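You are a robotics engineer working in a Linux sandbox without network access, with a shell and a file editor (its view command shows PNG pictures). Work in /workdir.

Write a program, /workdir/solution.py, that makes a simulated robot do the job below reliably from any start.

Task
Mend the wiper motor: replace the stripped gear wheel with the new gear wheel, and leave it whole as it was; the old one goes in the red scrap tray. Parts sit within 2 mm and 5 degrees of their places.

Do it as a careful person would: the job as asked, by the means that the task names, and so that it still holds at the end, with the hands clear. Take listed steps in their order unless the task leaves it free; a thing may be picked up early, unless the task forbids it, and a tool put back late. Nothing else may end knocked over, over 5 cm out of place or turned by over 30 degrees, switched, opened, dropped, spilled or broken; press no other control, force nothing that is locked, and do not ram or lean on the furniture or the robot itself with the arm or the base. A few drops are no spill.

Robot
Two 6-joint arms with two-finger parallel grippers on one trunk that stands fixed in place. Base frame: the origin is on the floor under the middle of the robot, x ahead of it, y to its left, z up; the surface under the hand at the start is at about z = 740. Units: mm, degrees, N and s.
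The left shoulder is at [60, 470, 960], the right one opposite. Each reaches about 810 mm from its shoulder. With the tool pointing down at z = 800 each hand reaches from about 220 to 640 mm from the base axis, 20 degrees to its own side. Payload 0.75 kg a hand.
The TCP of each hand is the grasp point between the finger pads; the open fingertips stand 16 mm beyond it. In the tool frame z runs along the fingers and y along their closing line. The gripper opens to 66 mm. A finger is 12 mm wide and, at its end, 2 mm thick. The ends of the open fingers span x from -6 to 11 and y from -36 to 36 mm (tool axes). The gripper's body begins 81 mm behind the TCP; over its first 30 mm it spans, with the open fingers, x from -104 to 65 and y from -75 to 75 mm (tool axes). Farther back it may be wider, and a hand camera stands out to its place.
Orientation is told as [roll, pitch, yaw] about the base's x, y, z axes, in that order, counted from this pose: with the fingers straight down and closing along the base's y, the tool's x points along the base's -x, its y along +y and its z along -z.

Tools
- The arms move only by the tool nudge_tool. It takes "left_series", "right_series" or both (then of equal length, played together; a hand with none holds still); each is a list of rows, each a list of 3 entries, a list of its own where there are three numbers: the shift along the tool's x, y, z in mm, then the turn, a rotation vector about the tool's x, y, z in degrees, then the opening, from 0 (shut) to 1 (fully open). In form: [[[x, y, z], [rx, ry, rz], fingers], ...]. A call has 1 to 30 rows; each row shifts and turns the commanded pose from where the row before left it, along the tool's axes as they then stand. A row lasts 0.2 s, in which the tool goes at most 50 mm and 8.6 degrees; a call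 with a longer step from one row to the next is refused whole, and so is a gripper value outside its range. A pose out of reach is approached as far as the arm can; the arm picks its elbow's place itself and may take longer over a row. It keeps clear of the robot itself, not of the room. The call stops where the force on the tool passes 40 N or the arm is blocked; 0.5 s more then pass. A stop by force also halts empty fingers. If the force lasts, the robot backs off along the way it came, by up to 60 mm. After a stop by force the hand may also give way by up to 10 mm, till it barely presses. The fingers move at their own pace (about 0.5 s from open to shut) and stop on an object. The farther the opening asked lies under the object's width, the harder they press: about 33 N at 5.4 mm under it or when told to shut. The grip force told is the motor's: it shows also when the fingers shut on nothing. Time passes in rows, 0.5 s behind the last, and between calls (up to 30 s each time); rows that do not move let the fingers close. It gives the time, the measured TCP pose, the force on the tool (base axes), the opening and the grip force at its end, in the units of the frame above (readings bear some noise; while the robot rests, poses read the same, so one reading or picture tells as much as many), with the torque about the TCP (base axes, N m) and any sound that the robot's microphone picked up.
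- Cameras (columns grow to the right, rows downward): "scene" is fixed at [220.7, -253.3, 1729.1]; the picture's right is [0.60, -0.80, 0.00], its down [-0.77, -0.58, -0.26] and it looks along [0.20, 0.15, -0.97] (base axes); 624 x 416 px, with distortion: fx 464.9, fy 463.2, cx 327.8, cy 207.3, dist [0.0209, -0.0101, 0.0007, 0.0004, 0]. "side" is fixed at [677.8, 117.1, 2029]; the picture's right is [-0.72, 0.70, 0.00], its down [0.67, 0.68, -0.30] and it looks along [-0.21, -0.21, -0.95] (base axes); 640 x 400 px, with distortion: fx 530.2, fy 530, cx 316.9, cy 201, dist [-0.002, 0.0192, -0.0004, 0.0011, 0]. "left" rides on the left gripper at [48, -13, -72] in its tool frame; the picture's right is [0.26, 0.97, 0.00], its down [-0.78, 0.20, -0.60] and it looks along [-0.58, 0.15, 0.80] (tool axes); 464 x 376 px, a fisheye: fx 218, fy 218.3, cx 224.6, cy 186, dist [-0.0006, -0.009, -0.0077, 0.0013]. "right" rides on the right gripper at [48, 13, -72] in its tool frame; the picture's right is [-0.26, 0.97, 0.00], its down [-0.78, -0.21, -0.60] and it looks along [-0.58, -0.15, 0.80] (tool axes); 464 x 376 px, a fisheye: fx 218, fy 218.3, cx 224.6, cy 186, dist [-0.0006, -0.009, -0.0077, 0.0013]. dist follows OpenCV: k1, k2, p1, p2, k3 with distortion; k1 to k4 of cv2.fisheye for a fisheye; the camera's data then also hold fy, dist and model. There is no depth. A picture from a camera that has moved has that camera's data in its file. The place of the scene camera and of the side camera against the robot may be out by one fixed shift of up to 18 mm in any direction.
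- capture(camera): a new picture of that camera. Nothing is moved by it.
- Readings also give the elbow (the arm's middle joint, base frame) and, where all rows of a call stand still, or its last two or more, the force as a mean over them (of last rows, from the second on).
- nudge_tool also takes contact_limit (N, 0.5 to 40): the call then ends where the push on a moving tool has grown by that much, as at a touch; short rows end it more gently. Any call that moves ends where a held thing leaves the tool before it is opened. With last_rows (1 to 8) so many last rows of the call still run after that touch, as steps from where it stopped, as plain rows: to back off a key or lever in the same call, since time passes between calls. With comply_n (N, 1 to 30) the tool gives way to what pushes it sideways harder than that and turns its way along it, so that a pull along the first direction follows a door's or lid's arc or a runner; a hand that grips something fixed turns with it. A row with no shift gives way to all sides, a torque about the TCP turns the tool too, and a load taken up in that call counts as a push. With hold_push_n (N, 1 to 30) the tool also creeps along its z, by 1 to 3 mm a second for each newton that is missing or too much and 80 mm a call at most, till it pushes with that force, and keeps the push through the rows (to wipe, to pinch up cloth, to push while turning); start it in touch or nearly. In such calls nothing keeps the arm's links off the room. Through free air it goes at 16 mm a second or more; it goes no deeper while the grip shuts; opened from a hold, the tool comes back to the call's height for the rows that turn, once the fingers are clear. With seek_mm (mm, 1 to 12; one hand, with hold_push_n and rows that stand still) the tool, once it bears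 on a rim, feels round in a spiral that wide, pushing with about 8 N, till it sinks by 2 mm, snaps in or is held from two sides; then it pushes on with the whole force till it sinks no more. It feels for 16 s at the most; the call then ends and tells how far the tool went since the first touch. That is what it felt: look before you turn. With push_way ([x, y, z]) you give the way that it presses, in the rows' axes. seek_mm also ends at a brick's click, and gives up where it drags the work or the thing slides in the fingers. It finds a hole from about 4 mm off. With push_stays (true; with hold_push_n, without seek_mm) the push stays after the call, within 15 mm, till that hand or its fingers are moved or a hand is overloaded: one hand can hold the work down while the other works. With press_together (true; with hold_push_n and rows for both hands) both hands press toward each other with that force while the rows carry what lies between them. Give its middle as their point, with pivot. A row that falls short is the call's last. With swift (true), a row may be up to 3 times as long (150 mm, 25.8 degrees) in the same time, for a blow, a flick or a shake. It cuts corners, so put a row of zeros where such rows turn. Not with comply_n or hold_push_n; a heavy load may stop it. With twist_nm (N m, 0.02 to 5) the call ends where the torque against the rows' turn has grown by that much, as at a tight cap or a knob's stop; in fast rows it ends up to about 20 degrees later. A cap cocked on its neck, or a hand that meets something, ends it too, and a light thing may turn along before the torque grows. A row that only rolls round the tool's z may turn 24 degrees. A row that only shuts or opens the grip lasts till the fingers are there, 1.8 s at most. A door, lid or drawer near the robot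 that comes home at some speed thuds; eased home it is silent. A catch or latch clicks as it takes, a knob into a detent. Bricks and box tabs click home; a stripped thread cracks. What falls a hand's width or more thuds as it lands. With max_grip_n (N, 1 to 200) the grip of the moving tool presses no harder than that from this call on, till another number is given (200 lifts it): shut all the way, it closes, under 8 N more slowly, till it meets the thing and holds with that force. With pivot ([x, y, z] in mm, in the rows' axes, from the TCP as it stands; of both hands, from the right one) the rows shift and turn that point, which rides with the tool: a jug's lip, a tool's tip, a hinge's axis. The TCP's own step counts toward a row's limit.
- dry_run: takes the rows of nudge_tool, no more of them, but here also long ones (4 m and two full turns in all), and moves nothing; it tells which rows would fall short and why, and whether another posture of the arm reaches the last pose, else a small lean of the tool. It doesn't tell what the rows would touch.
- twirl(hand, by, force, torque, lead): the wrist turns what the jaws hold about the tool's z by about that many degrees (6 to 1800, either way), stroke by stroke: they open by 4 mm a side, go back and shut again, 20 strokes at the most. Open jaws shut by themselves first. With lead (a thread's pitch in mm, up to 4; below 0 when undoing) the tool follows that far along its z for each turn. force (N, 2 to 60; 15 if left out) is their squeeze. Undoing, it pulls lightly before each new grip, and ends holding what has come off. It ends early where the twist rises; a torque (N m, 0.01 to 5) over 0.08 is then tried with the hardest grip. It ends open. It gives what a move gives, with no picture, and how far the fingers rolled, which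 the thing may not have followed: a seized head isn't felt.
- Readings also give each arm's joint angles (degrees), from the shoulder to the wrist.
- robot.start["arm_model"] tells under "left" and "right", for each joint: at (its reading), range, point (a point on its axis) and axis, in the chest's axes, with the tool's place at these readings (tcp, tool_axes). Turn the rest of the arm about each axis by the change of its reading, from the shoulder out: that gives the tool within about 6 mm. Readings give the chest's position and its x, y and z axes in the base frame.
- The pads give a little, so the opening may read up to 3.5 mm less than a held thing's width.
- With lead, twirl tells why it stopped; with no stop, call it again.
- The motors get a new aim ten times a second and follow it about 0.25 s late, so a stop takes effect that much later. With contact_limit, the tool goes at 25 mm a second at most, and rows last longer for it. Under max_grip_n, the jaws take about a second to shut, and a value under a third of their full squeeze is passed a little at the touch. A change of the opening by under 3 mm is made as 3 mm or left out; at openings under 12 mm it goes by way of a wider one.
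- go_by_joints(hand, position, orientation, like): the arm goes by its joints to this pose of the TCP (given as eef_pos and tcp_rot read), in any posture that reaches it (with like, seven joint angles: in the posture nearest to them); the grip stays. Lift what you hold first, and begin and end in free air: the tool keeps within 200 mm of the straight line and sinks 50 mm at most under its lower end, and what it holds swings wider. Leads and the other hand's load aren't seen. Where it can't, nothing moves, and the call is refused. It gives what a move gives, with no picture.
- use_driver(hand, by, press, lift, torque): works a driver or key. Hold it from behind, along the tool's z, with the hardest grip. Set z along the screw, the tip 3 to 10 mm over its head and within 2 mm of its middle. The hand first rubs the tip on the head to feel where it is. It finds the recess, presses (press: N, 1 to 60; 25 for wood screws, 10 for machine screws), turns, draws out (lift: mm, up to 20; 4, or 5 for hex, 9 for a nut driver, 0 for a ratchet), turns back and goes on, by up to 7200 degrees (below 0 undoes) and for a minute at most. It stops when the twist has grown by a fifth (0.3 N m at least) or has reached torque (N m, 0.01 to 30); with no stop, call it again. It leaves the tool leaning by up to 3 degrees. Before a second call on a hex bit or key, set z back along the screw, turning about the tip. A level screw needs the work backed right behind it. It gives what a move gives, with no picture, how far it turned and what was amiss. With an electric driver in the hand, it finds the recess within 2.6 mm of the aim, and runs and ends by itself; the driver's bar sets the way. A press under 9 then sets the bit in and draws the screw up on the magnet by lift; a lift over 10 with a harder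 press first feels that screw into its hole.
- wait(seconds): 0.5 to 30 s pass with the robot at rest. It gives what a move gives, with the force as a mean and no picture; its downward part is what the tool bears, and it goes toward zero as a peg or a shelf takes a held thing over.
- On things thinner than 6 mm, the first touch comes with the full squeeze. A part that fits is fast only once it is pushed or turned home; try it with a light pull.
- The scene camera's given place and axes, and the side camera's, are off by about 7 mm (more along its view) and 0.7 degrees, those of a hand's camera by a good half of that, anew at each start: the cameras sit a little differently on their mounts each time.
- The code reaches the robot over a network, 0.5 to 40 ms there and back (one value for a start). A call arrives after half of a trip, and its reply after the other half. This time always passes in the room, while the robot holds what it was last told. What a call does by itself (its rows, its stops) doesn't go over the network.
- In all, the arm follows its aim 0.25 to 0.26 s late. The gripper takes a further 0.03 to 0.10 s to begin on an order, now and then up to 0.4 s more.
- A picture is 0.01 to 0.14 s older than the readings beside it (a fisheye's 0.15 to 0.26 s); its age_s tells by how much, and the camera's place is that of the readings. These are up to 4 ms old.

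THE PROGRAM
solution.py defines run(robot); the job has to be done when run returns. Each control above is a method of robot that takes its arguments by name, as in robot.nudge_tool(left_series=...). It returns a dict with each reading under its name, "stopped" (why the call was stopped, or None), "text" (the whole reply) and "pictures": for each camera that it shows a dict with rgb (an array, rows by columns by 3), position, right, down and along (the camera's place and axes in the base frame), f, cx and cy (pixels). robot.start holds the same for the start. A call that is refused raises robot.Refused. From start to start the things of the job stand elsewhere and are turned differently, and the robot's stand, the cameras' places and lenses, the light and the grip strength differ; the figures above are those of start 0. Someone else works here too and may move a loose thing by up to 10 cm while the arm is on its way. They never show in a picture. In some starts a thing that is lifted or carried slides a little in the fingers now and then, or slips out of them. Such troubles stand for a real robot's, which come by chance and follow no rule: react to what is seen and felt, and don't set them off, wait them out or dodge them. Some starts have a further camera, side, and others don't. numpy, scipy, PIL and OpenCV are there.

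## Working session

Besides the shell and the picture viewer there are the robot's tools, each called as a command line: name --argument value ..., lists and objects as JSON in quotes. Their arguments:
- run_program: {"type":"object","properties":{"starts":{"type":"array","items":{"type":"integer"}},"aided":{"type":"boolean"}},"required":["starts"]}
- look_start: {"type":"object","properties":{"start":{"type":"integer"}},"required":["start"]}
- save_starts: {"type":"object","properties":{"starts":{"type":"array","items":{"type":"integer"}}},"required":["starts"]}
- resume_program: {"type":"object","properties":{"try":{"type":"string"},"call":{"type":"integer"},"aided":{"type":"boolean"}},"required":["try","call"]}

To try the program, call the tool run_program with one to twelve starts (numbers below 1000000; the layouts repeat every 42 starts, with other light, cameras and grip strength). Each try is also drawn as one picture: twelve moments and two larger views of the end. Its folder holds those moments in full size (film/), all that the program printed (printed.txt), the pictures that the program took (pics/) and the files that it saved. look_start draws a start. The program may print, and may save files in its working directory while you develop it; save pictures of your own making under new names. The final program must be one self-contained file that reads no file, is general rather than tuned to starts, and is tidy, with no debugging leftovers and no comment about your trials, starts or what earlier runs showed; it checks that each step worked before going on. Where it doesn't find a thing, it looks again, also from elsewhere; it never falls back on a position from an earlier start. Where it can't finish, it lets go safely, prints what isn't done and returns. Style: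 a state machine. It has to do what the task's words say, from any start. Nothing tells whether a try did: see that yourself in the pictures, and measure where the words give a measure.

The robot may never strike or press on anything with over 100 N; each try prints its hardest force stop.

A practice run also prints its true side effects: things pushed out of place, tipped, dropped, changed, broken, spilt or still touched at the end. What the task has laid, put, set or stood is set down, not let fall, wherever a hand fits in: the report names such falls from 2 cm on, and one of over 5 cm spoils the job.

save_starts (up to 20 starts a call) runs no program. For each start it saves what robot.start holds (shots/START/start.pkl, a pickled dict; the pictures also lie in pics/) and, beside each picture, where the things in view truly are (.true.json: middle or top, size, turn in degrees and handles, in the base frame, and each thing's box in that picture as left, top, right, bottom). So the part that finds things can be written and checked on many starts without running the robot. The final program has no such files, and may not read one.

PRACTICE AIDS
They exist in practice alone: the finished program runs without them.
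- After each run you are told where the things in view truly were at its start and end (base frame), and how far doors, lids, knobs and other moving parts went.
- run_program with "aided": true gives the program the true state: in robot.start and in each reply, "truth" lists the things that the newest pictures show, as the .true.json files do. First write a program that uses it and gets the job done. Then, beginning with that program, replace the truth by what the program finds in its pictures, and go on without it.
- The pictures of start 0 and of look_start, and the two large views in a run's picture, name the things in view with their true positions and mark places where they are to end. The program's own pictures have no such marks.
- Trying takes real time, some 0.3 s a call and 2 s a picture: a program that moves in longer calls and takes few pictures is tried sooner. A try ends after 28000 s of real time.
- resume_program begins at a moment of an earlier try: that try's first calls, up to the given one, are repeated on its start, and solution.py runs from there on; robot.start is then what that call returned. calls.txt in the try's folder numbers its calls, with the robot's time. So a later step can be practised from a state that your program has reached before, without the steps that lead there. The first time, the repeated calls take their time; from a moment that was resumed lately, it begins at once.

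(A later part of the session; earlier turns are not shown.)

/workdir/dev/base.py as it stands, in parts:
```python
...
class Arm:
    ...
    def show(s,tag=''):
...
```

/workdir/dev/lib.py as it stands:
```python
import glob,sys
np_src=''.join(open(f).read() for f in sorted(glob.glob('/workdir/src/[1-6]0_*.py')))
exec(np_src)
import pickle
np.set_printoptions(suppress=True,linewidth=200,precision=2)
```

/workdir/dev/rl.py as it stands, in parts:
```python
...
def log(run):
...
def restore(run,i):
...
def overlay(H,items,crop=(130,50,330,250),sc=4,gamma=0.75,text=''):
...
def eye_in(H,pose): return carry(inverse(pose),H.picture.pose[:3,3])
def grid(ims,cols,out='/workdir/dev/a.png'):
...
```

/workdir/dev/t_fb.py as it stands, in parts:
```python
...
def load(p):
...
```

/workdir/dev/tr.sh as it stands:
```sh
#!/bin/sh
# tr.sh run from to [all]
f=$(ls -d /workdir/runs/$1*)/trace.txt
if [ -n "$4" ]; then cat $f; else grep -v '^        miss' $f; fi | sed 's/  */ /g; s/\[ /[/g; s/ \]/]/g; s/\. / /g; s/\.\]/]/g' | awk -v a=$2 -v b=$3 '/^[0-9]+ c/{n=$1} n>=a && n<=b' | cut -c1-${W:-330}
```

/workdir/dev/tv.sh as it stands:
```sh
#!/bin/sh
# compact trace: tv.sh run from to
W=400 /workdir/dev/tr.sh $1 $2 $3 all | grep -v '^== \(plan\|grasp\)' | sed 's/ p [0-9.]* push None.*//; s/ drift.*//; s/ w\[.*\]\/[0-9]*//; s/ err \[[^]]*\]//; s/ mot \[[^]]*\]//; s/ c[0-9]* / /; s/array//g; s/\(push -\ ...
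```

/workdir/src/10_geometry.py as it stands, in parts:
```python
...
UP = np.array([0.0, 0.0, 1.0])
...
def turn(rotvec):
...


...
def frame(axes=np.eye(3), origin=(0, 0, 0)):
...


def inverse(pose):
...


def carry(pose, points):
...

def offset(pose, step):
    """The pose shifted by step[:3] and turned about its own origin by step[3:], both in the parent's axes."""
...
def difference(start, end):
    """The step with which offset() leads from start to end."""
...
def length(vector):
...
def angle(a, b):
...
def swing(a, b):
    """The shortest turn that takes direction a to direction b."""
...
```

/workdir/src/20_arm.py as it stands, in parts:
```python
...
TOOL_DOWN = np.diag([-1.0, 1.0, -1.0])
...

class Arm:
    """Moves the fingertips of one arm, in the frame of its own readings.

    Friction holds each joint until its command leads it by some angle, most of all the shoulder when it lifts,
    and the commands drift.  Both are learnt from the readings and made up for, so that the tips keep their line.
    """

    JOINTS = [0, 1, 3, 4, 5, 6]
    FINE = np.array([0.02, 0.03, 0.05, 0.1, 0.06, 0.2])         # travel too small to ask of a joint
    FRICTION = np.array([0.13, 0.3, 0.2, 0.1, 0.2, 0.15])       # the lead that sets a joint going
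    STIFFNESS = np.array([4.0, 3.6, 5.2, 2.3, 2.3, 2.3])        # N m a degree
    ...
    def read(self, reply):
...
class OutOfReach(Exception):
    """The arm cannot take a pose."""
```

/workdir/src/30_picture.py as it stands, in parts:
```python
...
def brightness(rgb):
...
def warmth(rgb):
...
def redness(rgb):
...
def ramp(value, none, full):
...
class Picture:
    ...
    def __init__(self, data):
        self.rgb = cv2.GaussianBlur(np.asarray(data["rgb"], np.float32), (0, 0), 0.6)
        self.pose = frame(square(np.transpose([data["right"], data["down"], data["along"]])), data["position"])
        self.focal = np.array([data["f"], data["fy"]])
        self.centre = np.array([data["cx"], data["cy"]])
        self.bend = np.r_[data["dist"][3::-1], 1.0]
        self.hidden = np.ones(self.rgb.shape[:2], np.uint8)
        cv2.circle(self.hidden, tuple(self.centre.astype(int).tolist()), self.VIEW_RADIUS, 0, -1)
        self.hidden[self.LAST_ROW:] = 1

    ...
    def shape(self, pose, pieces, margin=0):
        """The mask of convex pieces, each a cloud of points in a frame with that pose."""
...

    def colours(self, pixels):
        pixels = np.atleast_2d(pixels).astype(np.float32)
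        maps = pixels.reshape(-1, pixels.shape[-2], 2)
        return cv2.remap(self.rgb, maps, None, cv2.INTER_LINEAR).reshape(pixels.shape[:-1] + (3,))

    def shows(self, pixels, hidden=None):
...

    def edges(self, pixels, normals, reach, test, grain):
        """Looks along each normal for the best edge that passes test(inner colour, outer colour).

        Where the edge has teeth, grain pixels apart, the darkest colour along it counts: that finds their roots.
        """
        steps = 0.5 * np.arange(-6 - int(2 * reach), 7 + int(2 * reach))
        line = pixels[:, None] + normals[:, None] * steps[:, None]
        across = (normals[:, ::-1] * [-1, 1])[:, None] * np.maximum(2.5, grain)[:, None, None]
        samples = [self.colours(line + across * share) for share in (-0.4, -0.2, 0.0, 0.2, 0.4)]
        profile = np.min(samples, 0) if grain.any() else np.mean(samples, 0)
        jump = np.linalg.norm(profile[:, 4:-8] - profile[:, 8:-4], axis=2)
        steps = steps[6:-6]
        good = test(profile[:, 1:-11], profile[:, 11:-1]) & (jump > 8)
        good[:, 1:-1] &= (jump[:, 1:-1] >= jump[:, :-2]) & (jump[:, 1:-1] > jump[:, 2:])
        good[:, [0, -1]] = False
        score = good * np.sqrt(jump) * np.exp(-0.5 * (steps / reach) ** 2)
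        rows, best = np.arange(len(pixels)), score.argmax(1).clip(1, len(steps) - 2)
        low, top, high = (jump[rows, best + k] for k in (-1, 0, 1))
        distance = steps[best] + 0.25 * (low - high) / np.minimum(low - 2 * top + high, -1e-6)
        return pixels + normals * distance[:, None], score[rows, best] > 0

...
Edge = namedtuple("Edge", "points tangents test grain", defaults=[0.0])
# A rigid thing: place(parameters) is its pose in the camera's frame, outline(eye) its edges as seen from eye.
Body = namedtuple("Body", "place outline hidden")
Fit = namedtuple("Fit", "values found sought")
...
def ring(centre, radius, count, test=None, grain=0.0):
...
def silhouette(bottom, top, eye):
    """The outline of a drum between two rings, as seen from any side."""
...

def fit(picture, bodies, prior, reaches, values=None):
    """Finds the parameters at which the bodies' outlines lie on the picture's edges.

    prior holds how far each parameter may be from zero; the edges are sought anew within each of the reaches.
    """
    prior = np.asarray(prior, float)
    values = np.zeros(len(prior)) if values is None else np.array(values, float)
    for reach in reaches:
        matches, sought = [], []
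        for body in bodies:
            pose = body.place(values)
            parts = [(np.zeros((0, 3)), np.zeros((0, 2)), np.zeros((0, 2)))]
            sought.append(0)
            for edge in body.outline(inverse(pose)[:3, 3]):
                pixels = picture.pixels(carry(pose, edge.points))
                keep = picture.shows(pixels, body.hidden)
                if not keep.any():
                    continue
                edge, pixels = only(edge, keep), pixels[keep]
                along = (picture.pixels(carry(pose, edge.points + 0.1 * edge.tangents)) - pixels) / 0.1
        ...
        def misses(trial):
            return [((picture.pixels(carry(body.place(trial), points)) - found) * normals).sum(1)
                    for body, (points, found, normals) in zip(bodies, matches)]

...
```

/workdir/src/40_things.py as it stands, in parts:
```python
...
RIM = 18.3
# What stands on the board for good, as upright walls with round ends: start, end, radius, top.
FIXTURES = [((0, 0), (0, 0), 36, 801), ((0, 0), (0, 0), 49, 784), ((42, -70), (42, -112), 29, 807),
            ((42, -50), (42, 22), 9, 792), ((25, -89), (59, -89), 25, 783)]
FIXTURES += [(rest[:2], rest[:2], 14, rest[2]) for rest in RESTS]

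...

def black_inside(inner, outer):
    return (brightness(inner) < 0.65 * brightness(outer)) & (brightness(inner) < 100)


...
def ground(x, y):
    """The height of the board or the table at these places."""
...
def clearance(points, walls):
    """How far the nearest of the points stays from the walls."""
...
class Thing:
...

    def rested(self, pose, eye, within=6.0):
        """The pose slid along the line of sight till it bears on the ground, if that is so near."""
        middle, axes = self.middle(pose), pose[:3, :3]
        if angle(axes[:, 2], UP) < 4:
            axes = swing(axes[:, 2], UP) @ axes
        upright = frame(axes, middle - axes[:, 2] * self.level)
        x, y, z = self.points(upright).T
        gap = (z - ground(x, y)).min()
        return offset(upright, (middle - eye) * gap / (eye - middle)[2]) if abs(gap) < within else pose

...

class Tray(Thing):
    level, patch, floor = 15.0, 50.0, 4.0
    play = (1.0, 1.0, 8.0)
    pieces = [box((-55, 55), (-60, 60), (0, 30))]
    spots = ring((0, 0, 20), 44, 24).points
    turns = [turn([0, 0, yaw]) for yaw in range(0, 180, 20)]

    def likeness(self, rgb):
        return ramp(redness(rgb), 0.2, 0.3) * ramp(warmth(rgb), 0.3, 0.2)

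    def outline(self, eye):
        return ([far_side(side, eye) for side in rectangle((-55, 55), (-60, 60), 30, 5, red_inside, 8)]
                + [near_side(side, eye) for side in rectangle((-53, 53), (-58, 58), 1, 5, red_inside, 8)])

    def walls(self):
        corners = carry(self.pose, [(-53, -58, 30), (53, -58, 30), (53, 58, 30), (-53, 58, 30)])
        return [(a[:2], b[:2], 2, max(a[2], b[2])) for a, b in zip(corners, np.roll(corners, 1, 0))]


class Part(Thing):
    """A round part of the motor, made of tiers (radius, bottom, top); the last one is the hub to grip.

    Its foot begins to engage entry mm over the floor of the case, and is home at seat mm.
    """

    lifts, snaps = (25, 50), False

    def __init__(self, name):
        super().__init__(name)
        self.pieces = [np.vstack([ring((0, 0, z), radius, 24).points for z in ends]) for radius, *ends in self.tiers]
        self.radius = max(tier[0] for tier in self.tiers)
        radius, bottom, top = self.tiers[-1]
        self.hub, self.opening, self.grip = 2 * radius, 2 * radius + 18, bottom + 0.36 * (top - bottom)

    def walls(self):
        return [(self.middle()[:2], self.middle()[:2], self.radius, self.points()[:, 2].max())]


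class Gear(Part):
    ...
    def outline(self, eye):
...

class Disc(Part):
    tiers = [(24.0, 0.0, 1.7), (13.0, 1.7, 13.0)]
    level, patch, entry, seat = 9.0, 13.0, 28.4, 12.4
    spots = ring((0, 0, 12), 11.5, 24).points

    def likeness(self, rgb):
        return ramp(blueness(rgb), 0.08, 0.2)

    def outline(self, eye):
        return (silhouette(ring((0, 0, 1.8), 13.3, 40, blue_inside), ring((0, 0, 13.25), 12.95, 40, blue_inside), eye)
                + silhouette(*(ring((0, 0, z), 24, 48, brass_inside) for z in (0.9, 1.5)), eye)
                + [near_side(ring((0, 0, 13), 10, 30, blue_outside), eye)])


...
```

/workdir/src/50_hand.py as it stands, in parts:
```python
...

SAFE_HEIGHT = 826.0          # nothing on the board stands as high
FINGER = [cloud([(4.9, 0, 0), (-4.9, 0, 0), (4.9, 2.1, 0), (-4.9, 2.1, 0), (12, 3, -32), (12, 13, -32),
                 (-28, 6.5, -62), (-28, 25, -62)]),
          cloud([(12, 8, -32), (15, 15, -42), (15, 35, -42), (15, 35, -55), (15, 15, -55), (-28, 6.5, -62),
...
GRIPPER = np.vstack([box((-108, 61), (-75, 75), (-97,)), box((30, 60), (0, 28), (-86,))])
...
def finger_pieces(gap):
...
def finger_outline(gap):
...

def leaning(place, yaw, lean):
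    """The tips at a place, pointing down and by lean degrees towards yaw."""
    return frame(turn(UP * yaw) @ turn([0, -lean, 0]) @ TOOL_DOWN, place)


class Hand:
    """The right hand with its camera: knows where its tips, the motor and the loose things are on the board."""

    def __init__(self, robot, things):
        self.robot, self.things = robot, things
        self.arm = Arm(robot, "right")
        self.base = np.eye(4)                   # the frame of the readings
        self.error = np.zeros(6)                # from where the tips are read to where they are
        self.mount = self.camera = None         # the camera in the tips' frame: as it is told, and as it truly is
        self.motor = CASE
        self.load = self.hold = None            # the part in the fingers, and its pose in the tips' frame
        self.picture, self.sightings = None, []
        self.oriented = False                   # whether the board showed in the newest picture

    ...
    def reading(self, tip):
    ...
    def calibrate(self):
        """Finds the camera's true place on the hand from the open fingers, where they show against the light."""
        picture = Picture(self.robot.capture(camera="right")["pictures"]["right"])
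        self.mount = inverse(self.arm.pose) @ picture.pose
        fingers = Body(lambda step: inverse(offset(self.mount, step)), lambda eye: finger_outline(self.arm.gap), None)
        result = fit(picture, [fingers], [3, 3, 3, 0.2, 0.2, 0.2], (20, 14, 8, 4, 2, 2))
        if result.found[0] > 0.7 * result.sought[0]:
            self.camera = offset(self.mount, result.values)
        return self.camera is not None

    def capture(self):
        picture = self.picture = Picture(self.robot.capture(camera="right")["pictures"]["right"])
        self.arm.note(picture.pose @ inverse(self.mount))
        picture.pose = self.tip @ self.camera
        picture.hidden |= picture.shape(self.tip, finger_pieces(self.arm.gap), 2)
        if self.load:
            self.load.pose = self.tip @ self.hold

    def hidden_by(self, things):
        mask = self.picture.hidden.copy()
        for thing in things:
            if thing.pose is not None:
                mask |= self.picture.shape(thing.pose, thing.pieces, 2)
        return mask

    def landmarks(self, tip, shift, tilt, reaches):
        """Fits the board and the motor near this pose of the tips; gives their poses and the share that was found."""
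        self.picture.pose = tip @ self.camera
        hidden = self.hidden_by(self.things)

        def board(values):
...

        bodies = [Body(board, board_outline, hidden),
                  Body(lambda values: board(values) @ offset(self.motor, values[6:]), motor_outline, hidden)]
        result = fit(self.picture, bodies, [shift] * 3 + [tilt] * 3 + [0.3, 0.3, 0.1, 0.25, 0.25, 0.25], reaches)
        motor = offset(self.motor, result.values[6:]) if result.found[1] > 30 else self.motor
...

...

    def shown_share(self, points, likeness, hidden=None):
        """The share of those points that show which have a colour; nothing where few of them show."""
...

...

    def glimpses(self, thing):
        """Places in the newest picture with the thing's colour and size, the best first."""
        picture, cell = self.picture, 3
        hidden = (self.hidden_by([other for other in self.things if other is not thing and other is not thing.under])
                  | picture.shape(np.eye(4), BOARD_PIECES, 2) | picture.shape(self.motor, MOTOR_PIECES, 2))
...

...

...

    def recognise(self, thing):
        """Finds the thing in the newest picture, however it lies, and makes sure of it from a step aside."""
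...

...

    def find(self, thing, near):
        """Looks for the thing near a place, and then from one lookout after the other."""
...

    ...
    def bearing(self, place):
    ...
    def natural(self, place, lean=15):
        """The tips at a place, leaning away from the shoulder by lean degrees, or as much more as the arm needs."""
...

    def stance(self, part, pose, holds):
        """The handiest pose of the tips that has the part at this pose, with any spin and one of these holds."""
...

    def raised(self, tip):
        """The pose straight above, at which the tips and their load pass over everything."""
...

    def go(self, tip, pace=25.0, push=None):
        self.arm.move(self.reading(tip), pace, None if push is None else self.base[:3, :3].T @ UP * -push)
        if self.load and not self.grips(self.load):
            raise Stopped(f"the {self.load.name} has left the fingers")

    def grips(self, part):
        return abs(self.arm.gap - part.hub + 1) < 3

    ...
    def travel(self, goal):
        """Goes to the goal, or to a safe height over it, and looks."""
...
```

View /workdir/runs/015_start7/film.png

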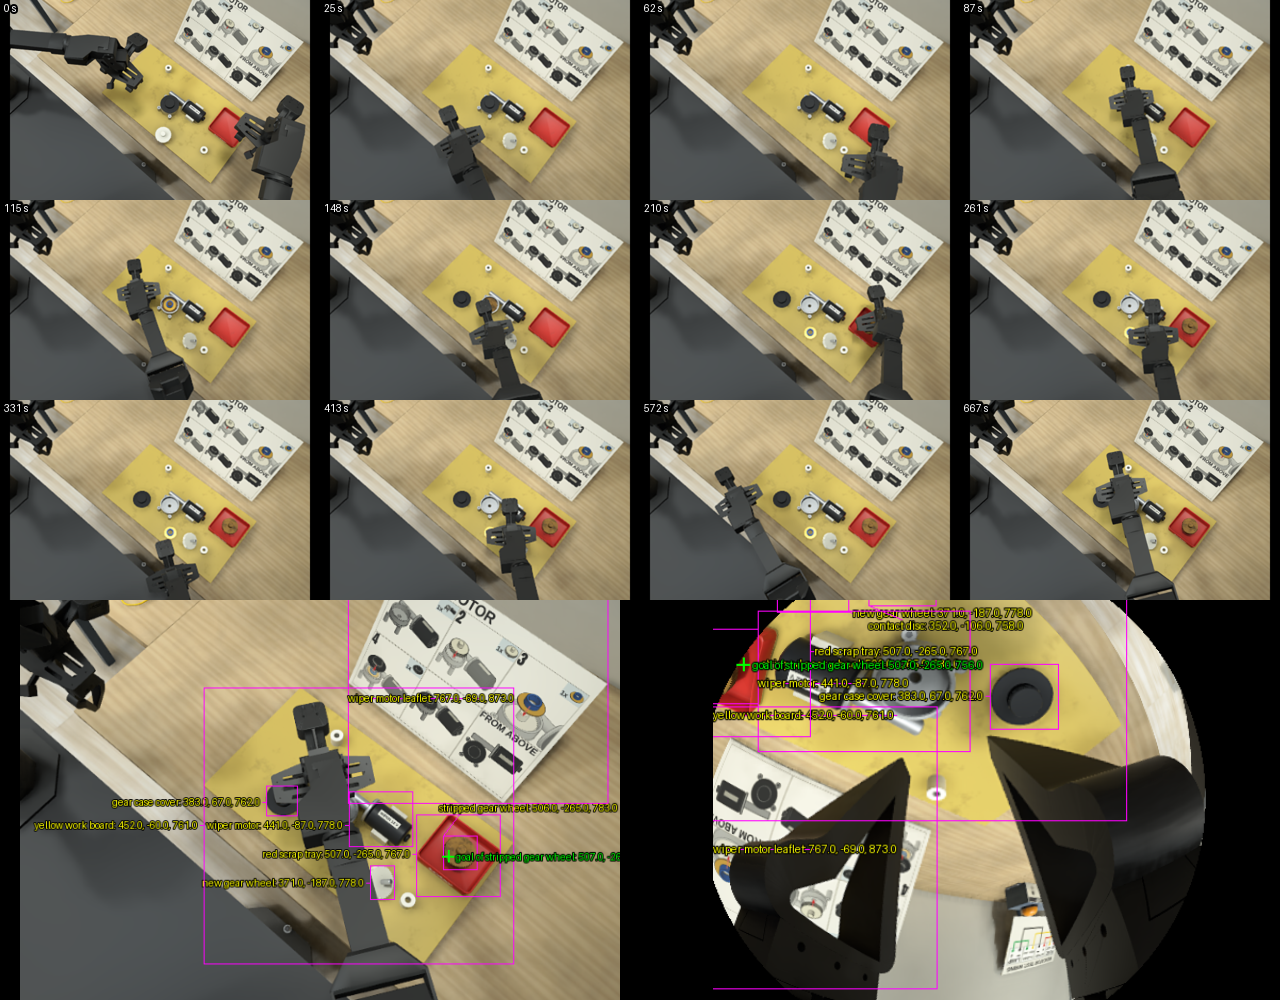

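```bash
cd /workdir && W=260 dev/tv.sh 015_start7 70 79 | cut -c1-260; W=260 dev/tv.sh 015_start9 3 8 | cut -c1-260;  python3 - <<'EOF'
exec(open('/workdir/dev/rl.py').read())
for run in ('015_start7','015_start9'):
    L=log(run); idx=[i for i,e in enumerate(L) if e['tag']=='approach' and e['poses']['stripped gear wheel'] is None]; print(idx[:12], [t for t in L[idx[0]]['truth'] if t['name'].startswith('new')])
EOF
```

```text
70 approach tip [-47.8 -167.6 826.3] lm 0.68 F [-4.1 -0.3 1] g 35.6 [] n[371, -187, 778]/143
 new gear wheel True [('new', 0.74)] (([-57.2, -153.7, 786.2]), ([16.2, -30.3]))
71 grasp tip [-50 -167.8 805.9] lm 0.56 F [-3.4 -1.5 1.1] g 35.6 [] n[371, -187, 778]/143 miss [0 -1.4 -0.1 -0.3 -0.2 0.2]
 new gear wheel True [('new', 0.84)] (([-57.2, -155.4, 786.3]), ([16.9, -29.7]))
72 grasp tip [-53.7 -160.6 794.1] lm 0.52 F [-2.1 -0.6 1.1] g 35.6 [] n[371, -187, 778]/143 miss [0.2 0.1 0.3 -0 -0.2 -0.1]
 new gear wheel True [('new', 0.74)] (([-57.3, -155.2, 786]), ([17.7, -29.9]))
73 grasp tip [-55.6 -158.5 790.5] lm 0.50 F [-4 -0.9 0.9] g 35.6 [] n[371, -187, 778]/143 miss [-0.2 -0.3 0.5 0.1 -0.1 0.1]
 new gear wheel False [('new', 0.43)] (([-57.3, -155.2, 786]), ([17.7, -29.9]))
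== approach new gear wheel t 230.6 miss [0.1 0.6 -1.3 -0 0.2 -0.1]
74 approach tip [-61.6 -154.1 845.4] lm 0.99 F [-0.9 -0.4 -0.1] g 35.6 [] n[371, -187, 778]/143 miss [2.5 -0.8 1.6 -0 -0.5 -0.2]
 new gear wheel False [('new', 0.53)] (([-57.3, -155.2, 786]), ([17.7, -29.9]))
75 approach tip [-79.8 -132.8 846.6] lm 0.82 F [-0.1 0 0.5] g 35.6 [('new', 0.07), ('new', 0.0), ('new', 0.0)] n[371, -187, 778]/143 miss [1.5 0.8 0.7 -0.2 0 -0]
 new gear wheel False [('new', 0.31)] (([-57.3, -155.2, 786]), ([17.7, -29.9]))
76 approach tip [-64.6 -146.5 846.5] lm 0.95 F [-1.9 -2.7 -1.5] g 35.6 [] n[371, -187, 778]/143 miss [-2 -3 -3.2 -0.5 0.6 -0.2]
77 approach tip [-83.6 -123.1 848] lm 0.82 F [-0.7 0.3 0.1] g 35.6 [('new', 0.0), ('new', 0.29), ('new', 0.4)] n[371, -187, 778]/143 miss [1.1 2.7 1.5 0.2 -0.4 0]
 new gear wheel False [('new', 0.45), ('new', 0.33)] None
78 approach tip [160.7 -42.5 844.3] lm 1.00 F [-6.8 -4.3 -1.5] g 35.6 [] n[371, -187, 778]/143 miss [-1.5 -3.1 -5.2 -0.4 0.8 0]
 new gear wheel False [('new', 0.0), ('new', 0.17), ('new', 0.14), ('new', 0.21), ('new', 0.24), ('new', 0.19), ('new', 0.21), ('new', 0.21), ('new', 0.21), ('new', 0.17), ('new', 0.0), ('new', 0.0), ('new', 0.22), ('new', 0.13)] None
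79 approach tip [-185.3 -84.4 854.3] lm 0.76 F [-0.3 1.3 0.7] g 35.6 [] n[371, -187, 778]/143 miss [1.4 1.9 4.9 0.4 -0.5 -0.1]
3 find_things tip [-141.1 -134.1 852.1] lm 0.67 F [0.7 0.4 0.2] g 65.9 []
 new gear wheel False [('new', 0.34), ('new', 0.34), ('new', 0.17), ('new', 0.12), ('new', 0.14), ('new', 0.24), ('new', 0.29), ('new', 0.22), ('new', 0.24), ('new', 0.22), ('new', 0.19), ('new', 0.28), ('new', 0.14), ('new', 0.04)] None
4 find_things tip [-173.1 -36 847.3] lm 0.89 F [-1.3 -2.8 0.4] g 65.9 [] miss [-0.1 -4.1 -3.3 -0.7 0.1 0.1]
 new gear wheel False [('new', 0.16), ('new', 0.0), ('new', 0.0), ('new', 0.0), ('new', 0.0), ('new', 0.16), ('new', 0.22), ('new', 0.19), ('new', 0.34), ('new', 0.26), ('new', 0.24), ('new', 0.22), ('new', 0.23), ('new', 0.29)] None
5 find_things tip [-113 -128.8 952.4] lm 0.74 F [-1 -0.8 0.3] g 65.9 [] miss [-3.3 1.7 1.8 0.3 0.1 0.3]
6 find_things tip [-79.1 -300.1 852] lm 0.74 F [0 1.5 0.1] g 65.9 [] miss [2.1 2.6 3.8 0.9 -0.5 0]
7 find_things tip [-96.7 -276.6 850.5] lm 0.75 F [-1.3 -2.1 0.2] g 65.9 [('new', 0.0), ('new', 0.29), ('new', 0.22)] miss [-0.6 -0.2 -0.9 -0.1 0.2 -0.3]
 new gear wheel False [('new', 0.48)] None
8 find_things tip [-150.8 -127.1 851.4] lm 0.70 F [-1.3 -3.4 0.4] g 65.9 [] miss [0.9 -2.3 -1 -0.3 -0.1 -0]
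 new gear wheel False [('new', 0.33), ('new', 0.0), ('new', 0.0), ('new', 0.0), ('new', 0.0), ('new', 0.23), ('new', 0.23), ('new', 0.23), ('new', 0.23), ('new', 0.23), ('new', 0.23), ('new', 0.23), ('new', 0.2), ('new', 0.0)] None
[69, 70, 74, 75, 76, 77, 78, 79, 80, 81, 82, 83] [{'name': 'new gear wheel', 'centre': [371.0, -187.0, 778.0], 'size': [59.0, 59.0, 54.0], 'yaw': -128.0, 'tilt': 143, 'foot_top_z': [732.0, 824.0]}]
[66, 67, 68, 69, 70, 71, 72, 73, 74, 75, 76, 77] [{'name': 'new gear wheel', 'centre': [300.0, -306.0, 761.0], 'size': [59.0, 59.0, 54.0], 'yaw': 58.0, 'tilt': 47, 'foot_top_z': [712.0, 810.0]}]
```

```bash
cd /workdir && cat > dev/show.py <<'EOF'
# show.py run attr idxs cols [crop] [scale]
exec(open('/workdir/dev/rl.py').read())
run,attr=sys.argv[1:3]; ims=[]
crop=eval(sys.argv[5]) if len(sys.argv)>5 else (60,0,400,280); sc=float(sys.argv[6]) if len(sys.argv)>6 else 1.3
for x in sys.argv[3].split(','):
    r,i=x.split(':') if ':' in x else (None,x)
    J,H,e=restore(run+(r or ''),int(i)); t=getattr(J,attr)
    ims.append(overlay(H,[] if t.pose is None else [(t.pose,t.outline(eye_in(H,t.pose)),(0,0,255))],crop=crop,sc=sc,text=x))
grid(ims,int(sys.argv[4]))
EOF
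python3 dev/show.py 015_start new 7:69,7:70,7:73,7:75,9:6,9:7,9:66,9:67,9:69 3
```

```text
(no output)
```

View /workdir/dev/a.png

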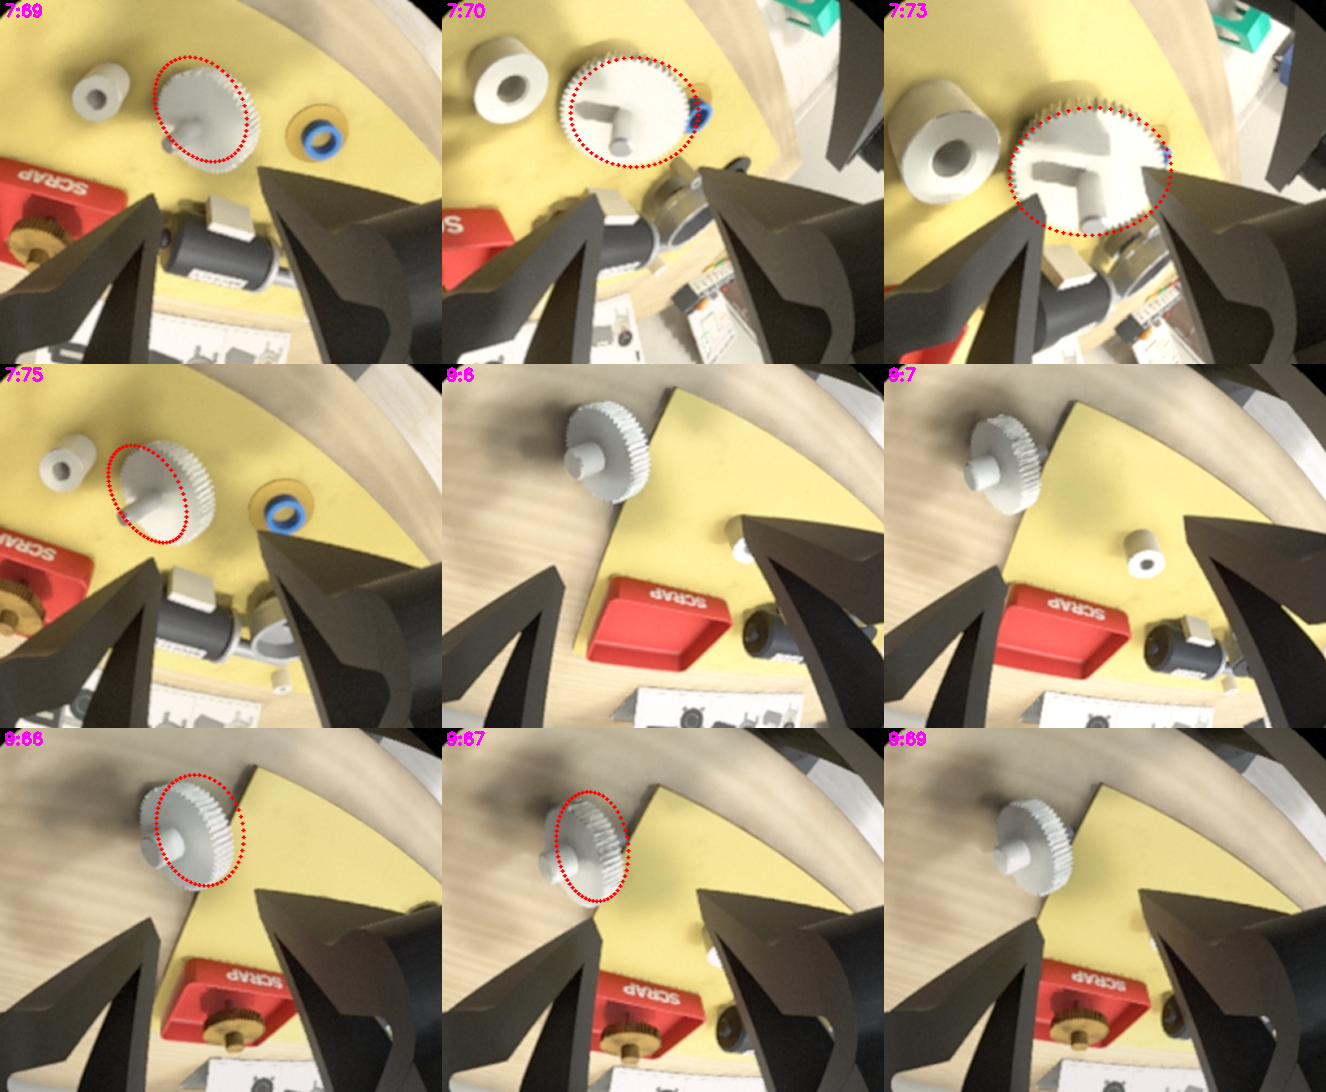

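```bash
cd /workdir && W=200 dev/tv.sh 015_start18 2 9 | cut -c1-200; python3 dev/show.py 015_start18 tray 1,2,5,6,7,8 3 "(0,0,464,280)" 0.95; python3 -c "
import pickle;m=pickle.load(open('/workdir/shots/0/start.pkl','rb'))['arm_model']['right'];print(m['range'],m['at'])"
```

```text
2 find_motor tip [-70.8 -90.6 920.5] lm 0.87 F [-1.7 -1.3 0.1] g 66.0 []
== find_things None t 12.2
3 find_things tip [201.1 -200.7 848.3] lm 0.92 F [-4.8 -2.4 -0.3] g 66.0 [] miss [-0.5 0.3 -2 0.2 0.7 0]
 new gear wheel False [('new', 0.0), ('new', 0.0), ('new', 0.0), ('new', 0.1), ('new', 0.14), ('new', 0.16), ('new', 0.18), ('new', 0.21), ('new', 0.18), ('new', 0.0), ('new', 0.16), ('new', 0.22), ('
4 find_things tip [-90.2 -65.9 852.8] lm 0.87 F [0.1 0 1.2] g 66.0 [] miss [3 -1.1 1.9 0.2 -0.9 0]
5 find_things tip [-114 -51.9 853.5] lm 0.88 F [-1.1 -3.2 -0.7] g 66.0 [('new', 0.0), ('new', 0.45), ('new', 0.23)] miss [-0.1 -1.7 0.2 -0.4 -0.5 0.5]
 new gear wheel True [('new', 0.86), ('new', 0.43), ('new', 0.29)] (([-95.7, -62.2, 791]), ([0., 0]))
6 find_things tip [-111.2 -132 949.3] lm 0.78 F [-3.1 -2.8 -2.5] g 66.0 [] miss [-1.8 -1.1 -0.2 -0.2 -0.2 0.5]
7 find_things tip [-45.7 -292.6 861.2] lm 0.93 F [-0.8 -0.2 0] g 66.0 [] miss [4 -0.1 3 0.2 -0.7 0.4]
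8 find_things tip [-62 -269.6 861.6] lm 0.84 F [-2.7 -2.1 -1.2] g 66.0 [('scr', 0.06), ('scr', 0.07), ('scr', 0.58)] miss [-2.3 -1.3 0.1 0 -0.1 -0.2]
 scrap tray False [('scr', 0.54), ('scr', 0.51)] None
9 find_things tip [-130.2 41.5 948.5] lm 0.92 F [-0.3 0.5 1.3] g 66.0 [] miss [1.7 -0.5 -1.6 -0.7 -0.4 -0.2]
[[-175.0, 175.0], [-104.0, 70.0], [0.0, 0.0], [2.0, 178.0], [-175.0, 175.0], [-105.0, 126.0], [-175.0, 175.0]] [26.0, -2.73, 0.0, 99.29, 0.15, 84.01, 25.83]
```

View /workdir/dev/a.png

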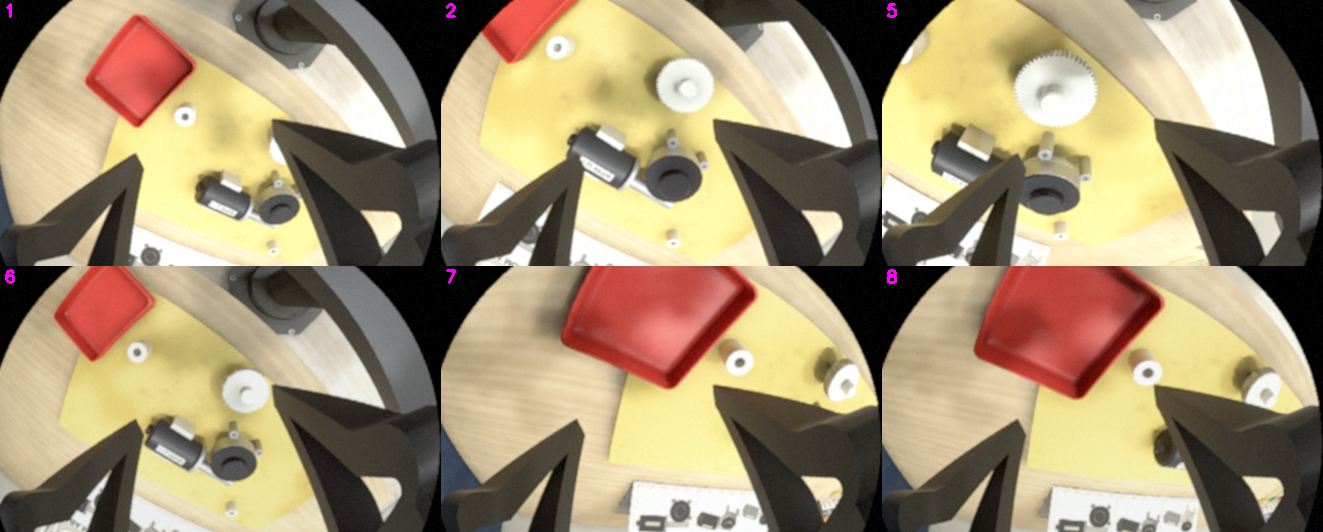

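```bash
cd /workdir && cat > dev/ed.py <<'EOF'
def sub(path, old, new):
    s=open(path).read(); assert s.count(old)==1,(path,old,s.count(old)); open(path,'w').write(s.replace(old,new))
def between(path,a,b,new):
    s=open(path).read(); i=s.index(a); j=s.index(b,i) if b else len(s); open(path,'w').write(s[:i]+new+s[j:])
G,A,P,T,H,J=['/workdir/src/'+n for n in '10_geometry.py 20_arm.py 30_picture.py 40_things.py 50_hand.py 60_job.py'.split()]
EOF
python3 - <<'EOF'
exec(open('/workdir/dev/ed.py').read())
# ---- pictures: several views in one fit
sub(P,'''# A rigid thing: place(parameters) is its pose in the camera's frame, outline(eye) its edges as seen from eye.
Body = namedtuple("Body", "place outline hidden")''','''# A rigid thing in a picture: place(parameters) is its pose in the camera's frame, outline(eye) its edges from there.
Body = namedtuple("Body", "picture place outline hidden")''')
sub(P,"def fit(picture, bodies, prior, reaches, values=None):","def fit(bodies, prior, reaches):")
sub(P,"lie on the picture's edges","lie on their pictures' edges")
sub(P,"    values = np.zeros(len(prior)) if values is None else np.array(values, float)\n","    values = np.zeros(len(prior))\n")
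sub(P,"            pose = body.place(values)\n","            picture, pose = body.picture, body.place(values)\n")
sub(P,"[((picture.pixels(carry(body.place(trial)","[((body.picture.pixels(carry(body.place(trial)")
sub(P,"    def colours(self, pixels):",'''    def hidden_by(self, things):
        mask = self.hidden.copy()
        for thing in things:
            if thing.pose is not None:
                mask |= self.shape(thing.pose, thing.pieces, 2)
        return mask

    def colours(self, pixels):''')
sub(P,"    def edges(self,",'''    def share(self, points, likeness, hidden=None):
        """The share of those points that show which have a colour; nothing where few of them show."""
        pixels = self.pixels(carry(inverse(self.pose), points))
        shown = self.shows(pixels, hidden)
        return likeness(self.colours(pixels))[shown].mean() if shown.mean() > 0.25 else np.nan

    def edges(self,''')
sub(P,'''data["position"])
''','''data["position"])
''')
# ---- things
sub(T,'''FIXTURES = [((0, 0), (0, 0), 36, 801), ((0, 0), (0, 0), 49, 784), ((42, -70), (42, -112), 29, 807),
            ((42, -50), (42, 22), 9, 792), ((25, -89), (59, -89), 25, 783)]
''','''FIXTURES = [((0, 0), (0, 0), 49, 784), ((42, -70), (42, -112), 29, 807), ((42, -50), (42, 22), 9, 792),
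            ((25, -89), (59, -89), 25, 783)]
FIXTURES += [(point[:2], point[:2], 4, 801) for point in ring((0, 0, 0), 33, 16).points]
''')
sub(T,"def black_inside","def colourless_inside(inner, outer):\n    return ((warmth(outer) - warmth(inner) > 0.035) | (redness(outer) > 0.2) | (brightness(outer) < 0.5 * brightness(inner))\n            ) & (warmth(inner) < 0.15) & (brightness(inner) > 55)\n\n\ndef black_inside")
between(T,"    def rested(self","class Tray",'''    def rough_outline(self, eye):
        """The edges to find it by from any side; outline(eye) has those to place it by."""
        return self.outline(eye)

    def laid(self, axes, spot):
        """Its pose with these axes, its middle over the spot and its lowest point as high as the spot."""
        pose = frame(axes, spot - axes[:, 2] * self.level)
        return offset(pose, UP * (spot[2] - self.points(pose)[:, 2].min()))

    def rested(self, pose, eye, within=4.0):
        """The pose slid along the line of sight till it bears on the ground, if that is so near."""
        x, y, z = self.points(pose).T
        gap, sight = (z - ground(x, y)).min(), self.middle(pose) - eye
        return offset(pose, -sight * gap / sight[2]) if abs(gap) < within else pose

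    def seen_at(self, pose, eye):
        """Takes a fitted pose; one that is about upright on the ground is taken to be quite so."""
        self.pose, axes = pose, pose[:3, :3]
        if angle(axes[:, 2], UP) < 4:
            self.pose = self.rested(frame(swing(axes[:, 2], UP) @ axes, self.middle() - UP * self.level), eye)

    def postures(self, eye, place):
        """The ways it may lie on the ground or on the motor, where its middle shows at this place."""
        poses = [self.rested(frame(axes, place - axes[:, 2] * self.level), eye, np.inf) for axes in self.turns]
        return poses + [offset(poses[0], (eye - place) * lift / (eye - place)[2]) for lift in self.lifts]


''')
between(T,"class Part(Thing)","class Disc",'''# Where a part is gripped: its width there, the middle of the grip, and the poses it may have in the tips' frame.
Handle = namedtuple("Handle", "width middle holds")


class Part(Thing):
    """A round part of the motor, made of tiers (radius, bottom, top); the last one is its hub.

    Its foot begins to engage entry mm over the floor of the case, and is home at seat mm.
    """

    lifts, snaps, inverted = (25, 50), False, False

    def __init__(self, name):
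        super().__init__(name)
        self.pieces = [np.vstack([ring((0, 0, z), radius, 24).points for z in ends]) for radius, *ends in self.tiers]
        self.radius = max(tier[0] for tier in self.tiers)

    def walls(self):
        return [(self.middle()[:2], self.middle()[:2], self.radius, self.points()[:, 2].max())]

    def handle(self):
        radius, bottom, top = self.tiers[-1]
        middle = UP * (bottom + 0.36 * (top - bottom))
        return Handle(2 * radius, middle, [inverse(leaning(middle, 0, lean)) for lean in (15, 25, 35)])


class Gear(Part):
    """A wheel looks much alike from both sides: only the fingers tell when it lies inverted, with its shaft up."""

    tiers = [(5.0, 0.0, 27.0), (30.0, 27.0, 39.0), (8.8, 39.0, 54.0)]
    level, patch, entry, seat = 33.0, 26.0, 0.4, -26.6
    spots = ring((0, 0, 33), 16, 24).points
    turns = [np.eye(3)] + [turn([0, 0, yaw]) @ turn([0, 45, 0]) for yaw in range(0, 360, 30)]
    over = frame(turn([180, 0, 0]), UP * 2 * level)

    def outline(self, eye):
        face = ring((0, 0, 39), 28.8, 58, self.test, 3.0)
        return [face if eye[2] > self.level else face._replace(points=carry(self.over, face.points),
                                                               tangents=face.tangents * [1, -1, 1])]

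    def rough_outline(self, eye):
        return silhouette(*(ring((0, 0, z), 29.3, 56, self.rough_test) for z in (27, 39)), eye)

    def postures(self, eye, place):
        return [pose @ self.over if self.inverted else pose for pose in super().postures(eye, place)]

    def invert(self):
        self.pose, self.inverted = self.pose @ self.over, not self.inverted

    def handle(self):
        if not self.inverted:
            return super().handle()
        middle = carry(self.over, UP * 12)
        holds = [inverse(self.over @ leaning(middle, 0, lean) @ frame(origin=UP * 6)) for lean in self.shaft_leans]
        return Handle(10.0, UP * 12, holds)


class NewGear(Gear):
    test, rough_test = staticmethod(pale_inside), staticmethod(colourless_inside)
    shaft_leans = (-65, -60, -55, 0, 15, 30)

    def likeness(self, rgb):
        return ramp(warmth(rgb), 0.13, 0.09) * ramp(brightness(rgb), 45, 65) * ramp(redness(rgb), 0.15, 0.1)


class OldGear(Gear):
    test = rough_test = staticmethod(brown_inside)
    shaft_leans = (15, 25, 35)

    def likeness(self, rgb):
        return ramp(redness(rgb), 0.07, 0.11) * ramp(redness(rgb), 0.35, 0.27) * ramp(warmth(rgb), 0.13, 0.18)


''')
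# ---- hand
between(H,"def leaning(","class Hand","")
sub(A,"\n\nclass Arm:",'''

def leaning(place, yaw, lean):
    """The tips at a place, pointing down and by lean degrees towards yaw."""
    return frame(turn(UP * yaw) @ turn([0, -lean, 0]) @ TOOL_DOWN, place)


class Arm:''')
sub(H,"        self.load = self.hold = None            # the part in the fingers, and its pose in the tips' frame\n","        self.load = self.hold = None            # the part in the fingers, and its pose in the tips' frame\n        self.handle = None                      # where that part is gripped\n")
sub(H,'''        fingers = Body(lambda step: inverse(offset(self.mount, step)), lambda eye: finger_outline(self.arm.gap), None)
        result = fit(picture, [fingers],''','''        fingers = Body(picture, lambda step: inverse(offset(self.mount, step)),
                       lambda eye: finger_outline(self.arm.gap), None)
        result = fit([fingers],''')
between(H,"    def hidden_by(self","    def landmarks","")
sub(H,"        self.picture.pose = tip @ self.camera\n        hidden = self.hidden_by(self.things)\n","        picture = self.picture\n        picture.pose = tip @ self.camera\n        hidden = picture.hidden_by(self.things)\n")
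sub(H,'''[Body(board, board_outline, hidden),
                  Body(lambda values''','''[Body(picture, board, board_outline, hidden),
                  Body(picture, lambda values''')
sub(H,"result = fit(self.picture, bodies,","result = fit(bodies,")
between(H,"    def shown_share(self","    def glimpses",'''    def screened(self, picture, thing, pose):
        """The mask of what hides a thing at this pose: the fingers, nearer things, and the wall of the case."""
        eye = picture.pose[:3, 3]
        hidden = picture.hidden_by([other for other in self.things if other is not thing and other.pose is not None
                                    and length(other.middle() - eye) < length(thing.middle(pose) - eye)])
        x, y, z = carry(inverse(self.motor), thing.middle(pose))
        if np.hypot(x, y) < 8 and z < RIM - 2:
            hidden |= 1 - picture.shape(self.motor, [ring((0, 0, RIM), 30.5, 36).points])
        return hidden

    def match(self, thing, pose, spread, reaches, pivot=None, views=None):
        """Fits a thing near a pose; gives its pose and the share of its outline found.

        spread tells how far it may shift along the pivot's axes and turn about them.  With views, its rough outline
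        is fitted in all these pictures at once; else its fine outline, in the newest one.
        """
        pivot = frame(origin=thing.middle(pose)) if pivot is None else pivot

        def moved(values):
            return pivot @ frame(turn(values[3:]), values[:3]) @ inverse(pivot) @ pose

        bodies = [Body(picture, lambda values, camera=picture.pose: inverse(camera) @ moved(values),
                       thing.rough_outline if views else thing.outline, self.screened(picture, thing, pose))
                  for picture in views or [self.picture]]
        result = fit(bodies, spread, reaches)
        pose, last = moved(result.values), bodies[-1]
        coloured = last.picture.share(carry(pose, thing.spots), thing.likeness, last.hidden) > 0.5
        return pose, coloured * result.found.sum() / np.maximum(30, result.sought).sum()

    def pinched(self, hold):
        """The nearest hold that flat fingers allow: with the part's axis in the plane between them."""
        axes = swing(hold[:3, 2], hold[:3, 2] * [1, 0, 1]) @ hold[:3, :3]
        return frame(axes, carry(hold, self.handle.middle) * [1, 0, 1] - axes @ self.handle.middle)

    def watch_load(self):
        """Checks how the part sits in the fingers, since it may slide and turn between them."""
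        pose = self.tip @ self.pinched(self.hold)
        for spread, reaches in (((1, 0.3, 1, 0.5, 2, 0.1), (4, 2, 2)), ((4, 0.3, 4, 0.5, 10, 0.1), (20, 12, 7, 4, 2, 2))):
            seen, share = self.match(self.load, pose, spread, reaches, self.tip)
            hold = inverse(self.tip) @ seen
            x, y, z = carry(hold, self.handle.middle)
            if share > 0.55 and abs(x) < 8 and abs(y) < 1.5 and abs(z) < 12:
                self.hold = hold
                break
        self.load.pose = self.tip @ self.hold

    def follow(self, thing):
        """Corrects the pose of a thing that has kept its place; tells whether it has."""
        pose, share = self.match(thing, thing.pose, (3, 3, 2) + thing.play, (12, 7, 4, 2, 2))
        if share > 0.55:
            thing.seen_at(pose, self.picture.pose[:3, 3])
        return share > 0.55

''')
sub(H,"(self.hidden_by([other for other in self.things if other is not thing and other is not thing.under])","(picture.hidden_by([other for other in self.things if other is not thing and other is not thing.under])")
between(H,"    def recognise(self","    def find(self",'''    def view(self, thing, place, aside=0.0):
        """Looks at a place from close above it, or from so far aside."""
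        side = turn(UP * self.bearing(place))[:, 1]
        self.travel(self.natural(place + UP * (30 + 1.3 * thing.patch) + side * aside, 0))

    def recognise(self, thing):
        """Finds the thing in the newest picture, however it lies, and makes sure of it from a step aside."""
        first = self.picture
        matches = [self.match(thing, pose, (6, 6, 3, 3, 3, 8), (20, 12, 7, 4, 2), views=[first])
                   for place in self.glimpses(thing) for pose in thing.postures(first.pose[:3, 3], place)]
        poses = [pose for pose, share in sorted(matches, key=lambda match: -match[1])[:8] if share > 0.35]
        if not poses:
            return False
        place = thing.middle(poses[0])
        self.view(thing, place, np.copysign(35, (place - self.tip[:3, 3]) @ self.tip[:3, 1]))
        pose, share = max((self.match(thing, pose, (4, 4, 4, 4, 4, 4), (12, 7, 4, 2, 2), views=[first, self.picture])
                           for pose in poses), key=lambda match: match[1])
        if share > 0.5:
            thing.seen_at(pose, self.picture.pose[:3, 3])
        return share > 0.5

    def inspect(self, thing, place):
        try:
            self.view(thing, place)
            return (thing.pose is not None and self.follow(thing)) or self.recognise(thing)
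        except OutOfReach:
            return False

''')
between(H,"    def stance(self","    def raised",'''    def stance(self, part, pose, holds, keep_spin=False, room=-np.inf):
        """The handiest pose of the tips that has the part at this pose, with any spin and one of these holds."""
        hand = np.vstack(finger_pieces(self.handle.width + OPENING) + [GRIPPER])
        walls, options = self.walls(part), []
        for rank, hold in enumerate(holds):
            for spin in range(0, 360, 10):
                tip = pose @ frame(turn(UP * spin)) @ inverse(hold)
                points = carry(tip, hand)
                awkward = length(difference(leaning(tip[:3, 3], self.bearing(tip[:3, 3]), 15), tip)[3:])
                free = clearance(points, walls)
                if free > room and np.all(points[:, 2] > ground(points[:, 0], points[:, 1])):
                    options.append((awkward + 12 * rank + 10 * max(0, 8 - free) + 60 * (keep_spin and spin > 0), tip))
        for _, tip in sorted(options, key=lambda option: option[0]):
            if self.arm.reaches(self.reading(tip)) and self.arm.reaches(self.reading(self.raised(tip))):
                return tip
        raise OutOfReach(pose[:3, 3].round())

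''')
sub(H,"SAFE_HEIGHT = 826.0          # nothing on the board stands as high\n","SAFE_HEIGHT = 826.0          # nothing on the board stands as high\nOPENING = 18.0               # how much wider than a part the fingers open\n")
sub(H,"not self.grips(self.load)","not self.grips(self.handle.width)")
sub(H,"    def grips(self, part):\n        return abs(self.arm.gap - part.hub + 1) < 3","    def grips(self, width):\n        return abs(self.arm.gap - width + 1) < 3")
EOF
cat > dev/t_rec.py <<'EOF'
exec(open('/workdir/dev/rl.py').read())
np.set_printoptions(precision=0,sign=' ',floatmode='fixed')
import time
def rec(run,i,j,attr):
    Jb,Hd,e=restore(run,i); t=getattr(Jb,attr); t.pose=None; H2=restore(run,j)[1]
    def view(*a): Hd.picture=H2.picture
    Hd.view=view; ms=[]; m0=Hd.match
    def m(*a,**k):
        r=m0(*a,**k)
        if len(k.get('views',[]))==2: ms.append(r)
        return r
    Hd.match=m; t0=time.time(); ok=Hd.recognise(t)
    def d(p): a=p[:3,2]; return f"{t.middle(p)} t{angle(a,UP):.0f} az{np.degrees(np.arctan2(a[1],a[0])) if attr!='tray' else np.degrees(np.arctan2(p[1,0],p[0,0])):.0f}"
    ms.sort(key=lambda r:-r[1]); other=[r for r in ms if angle(r[0][:3,2],ms[0][0][:3,2])>12]
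    print(run[4:],i,j,ok,'%.0fs'%(time.time()-t0),*([f'{ms[0][1]:.2f}',d(ms[0][0])] if ms else []),*(['| 2nd',f'{other[0][1]:.2f}',d(other[0][0])] if other else []))
if __name__=='__main__':
    for a in [('015_start7',74,75),('015_start7',76,77),('015_start7',69,75),('015_start9',6,7),('015_start9',66,67),('015_start9',68,69),('015_start9',7,6),('015_start18',4,5),('015_start1',3,4),('015_start2',3,4),('015_start2',4,5)]: rec(*a,'new')
    rec('015_start18',7,8,'tray'); rec('015_start18',1,8,'tray')
EOF
python3 dev/t_rec.py
```

```text
start7 74 75 True 1s 0.87 [ -58. -144.  777.] t38 az-62 | 2nd 0.50 [ -61. -142.  774.] t51 az174
start7 76 77 True 1s 0.84 [ -58. -144.  777.] t37 az-63 | 2nd 0.46 [ -60. -143.  777.] t50 az170
start7 69 75 True 1s 0.89 [ -59. -144.  778.] t37 az-62 | 2nd 0.48 [ -60. -143.  777.] t49 az160
start9 6 7 True 1s 0.62 [ -76. -319.  766.] t46 az-68 | 2nd 0.38 [ 213. -165.  784.] t39 az2
start9 66 67 True 1s 0.60 [ -77. -320.  769.] t47 az-66 | 2nd 0.29 [ -78. -320.  770.] t50 az153
start9 68 69 True 1s 0.67 [ -75. -319.  768.] t46 az-67 | 2nd 0.47 [ -76. -317.  765.] t57 az148
start9 7 6 True 1s 0.62 [ -76. -319.  766.] t47 az-67 | 2nd 0.37 [ 209. -167.  785.] t38 az4
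start18 4 5 True 1s 0.71 [-94. -61. 783.] t4 az76 | 2nd 0.62 [-96. -62. 782.] t46 az-149
start1 3 4 True 1s 0.68 [ -39. -237.  783.] t8 az59 | 2nd 0.54 [ -41. -239.  780.] t54 az-148
start2 3 4 True 1s 0.79 [ -98. -269.  786.] t2 az-78 | 2nd 0.70 [ -99. -268.  785.] t47 az174
start2 4 5 False 1s 0.00 [ -99. -268.  787.] t0 az-28 | 2nd 0.00 [ -99. -268.  784.] t47 az178
start18 7 8 True 0s 0.51 [ -70. -296.  765.] t1 az-16
start18 1 8 True 0s 0.86 [ -74. -290.  764.] t2 az74
```

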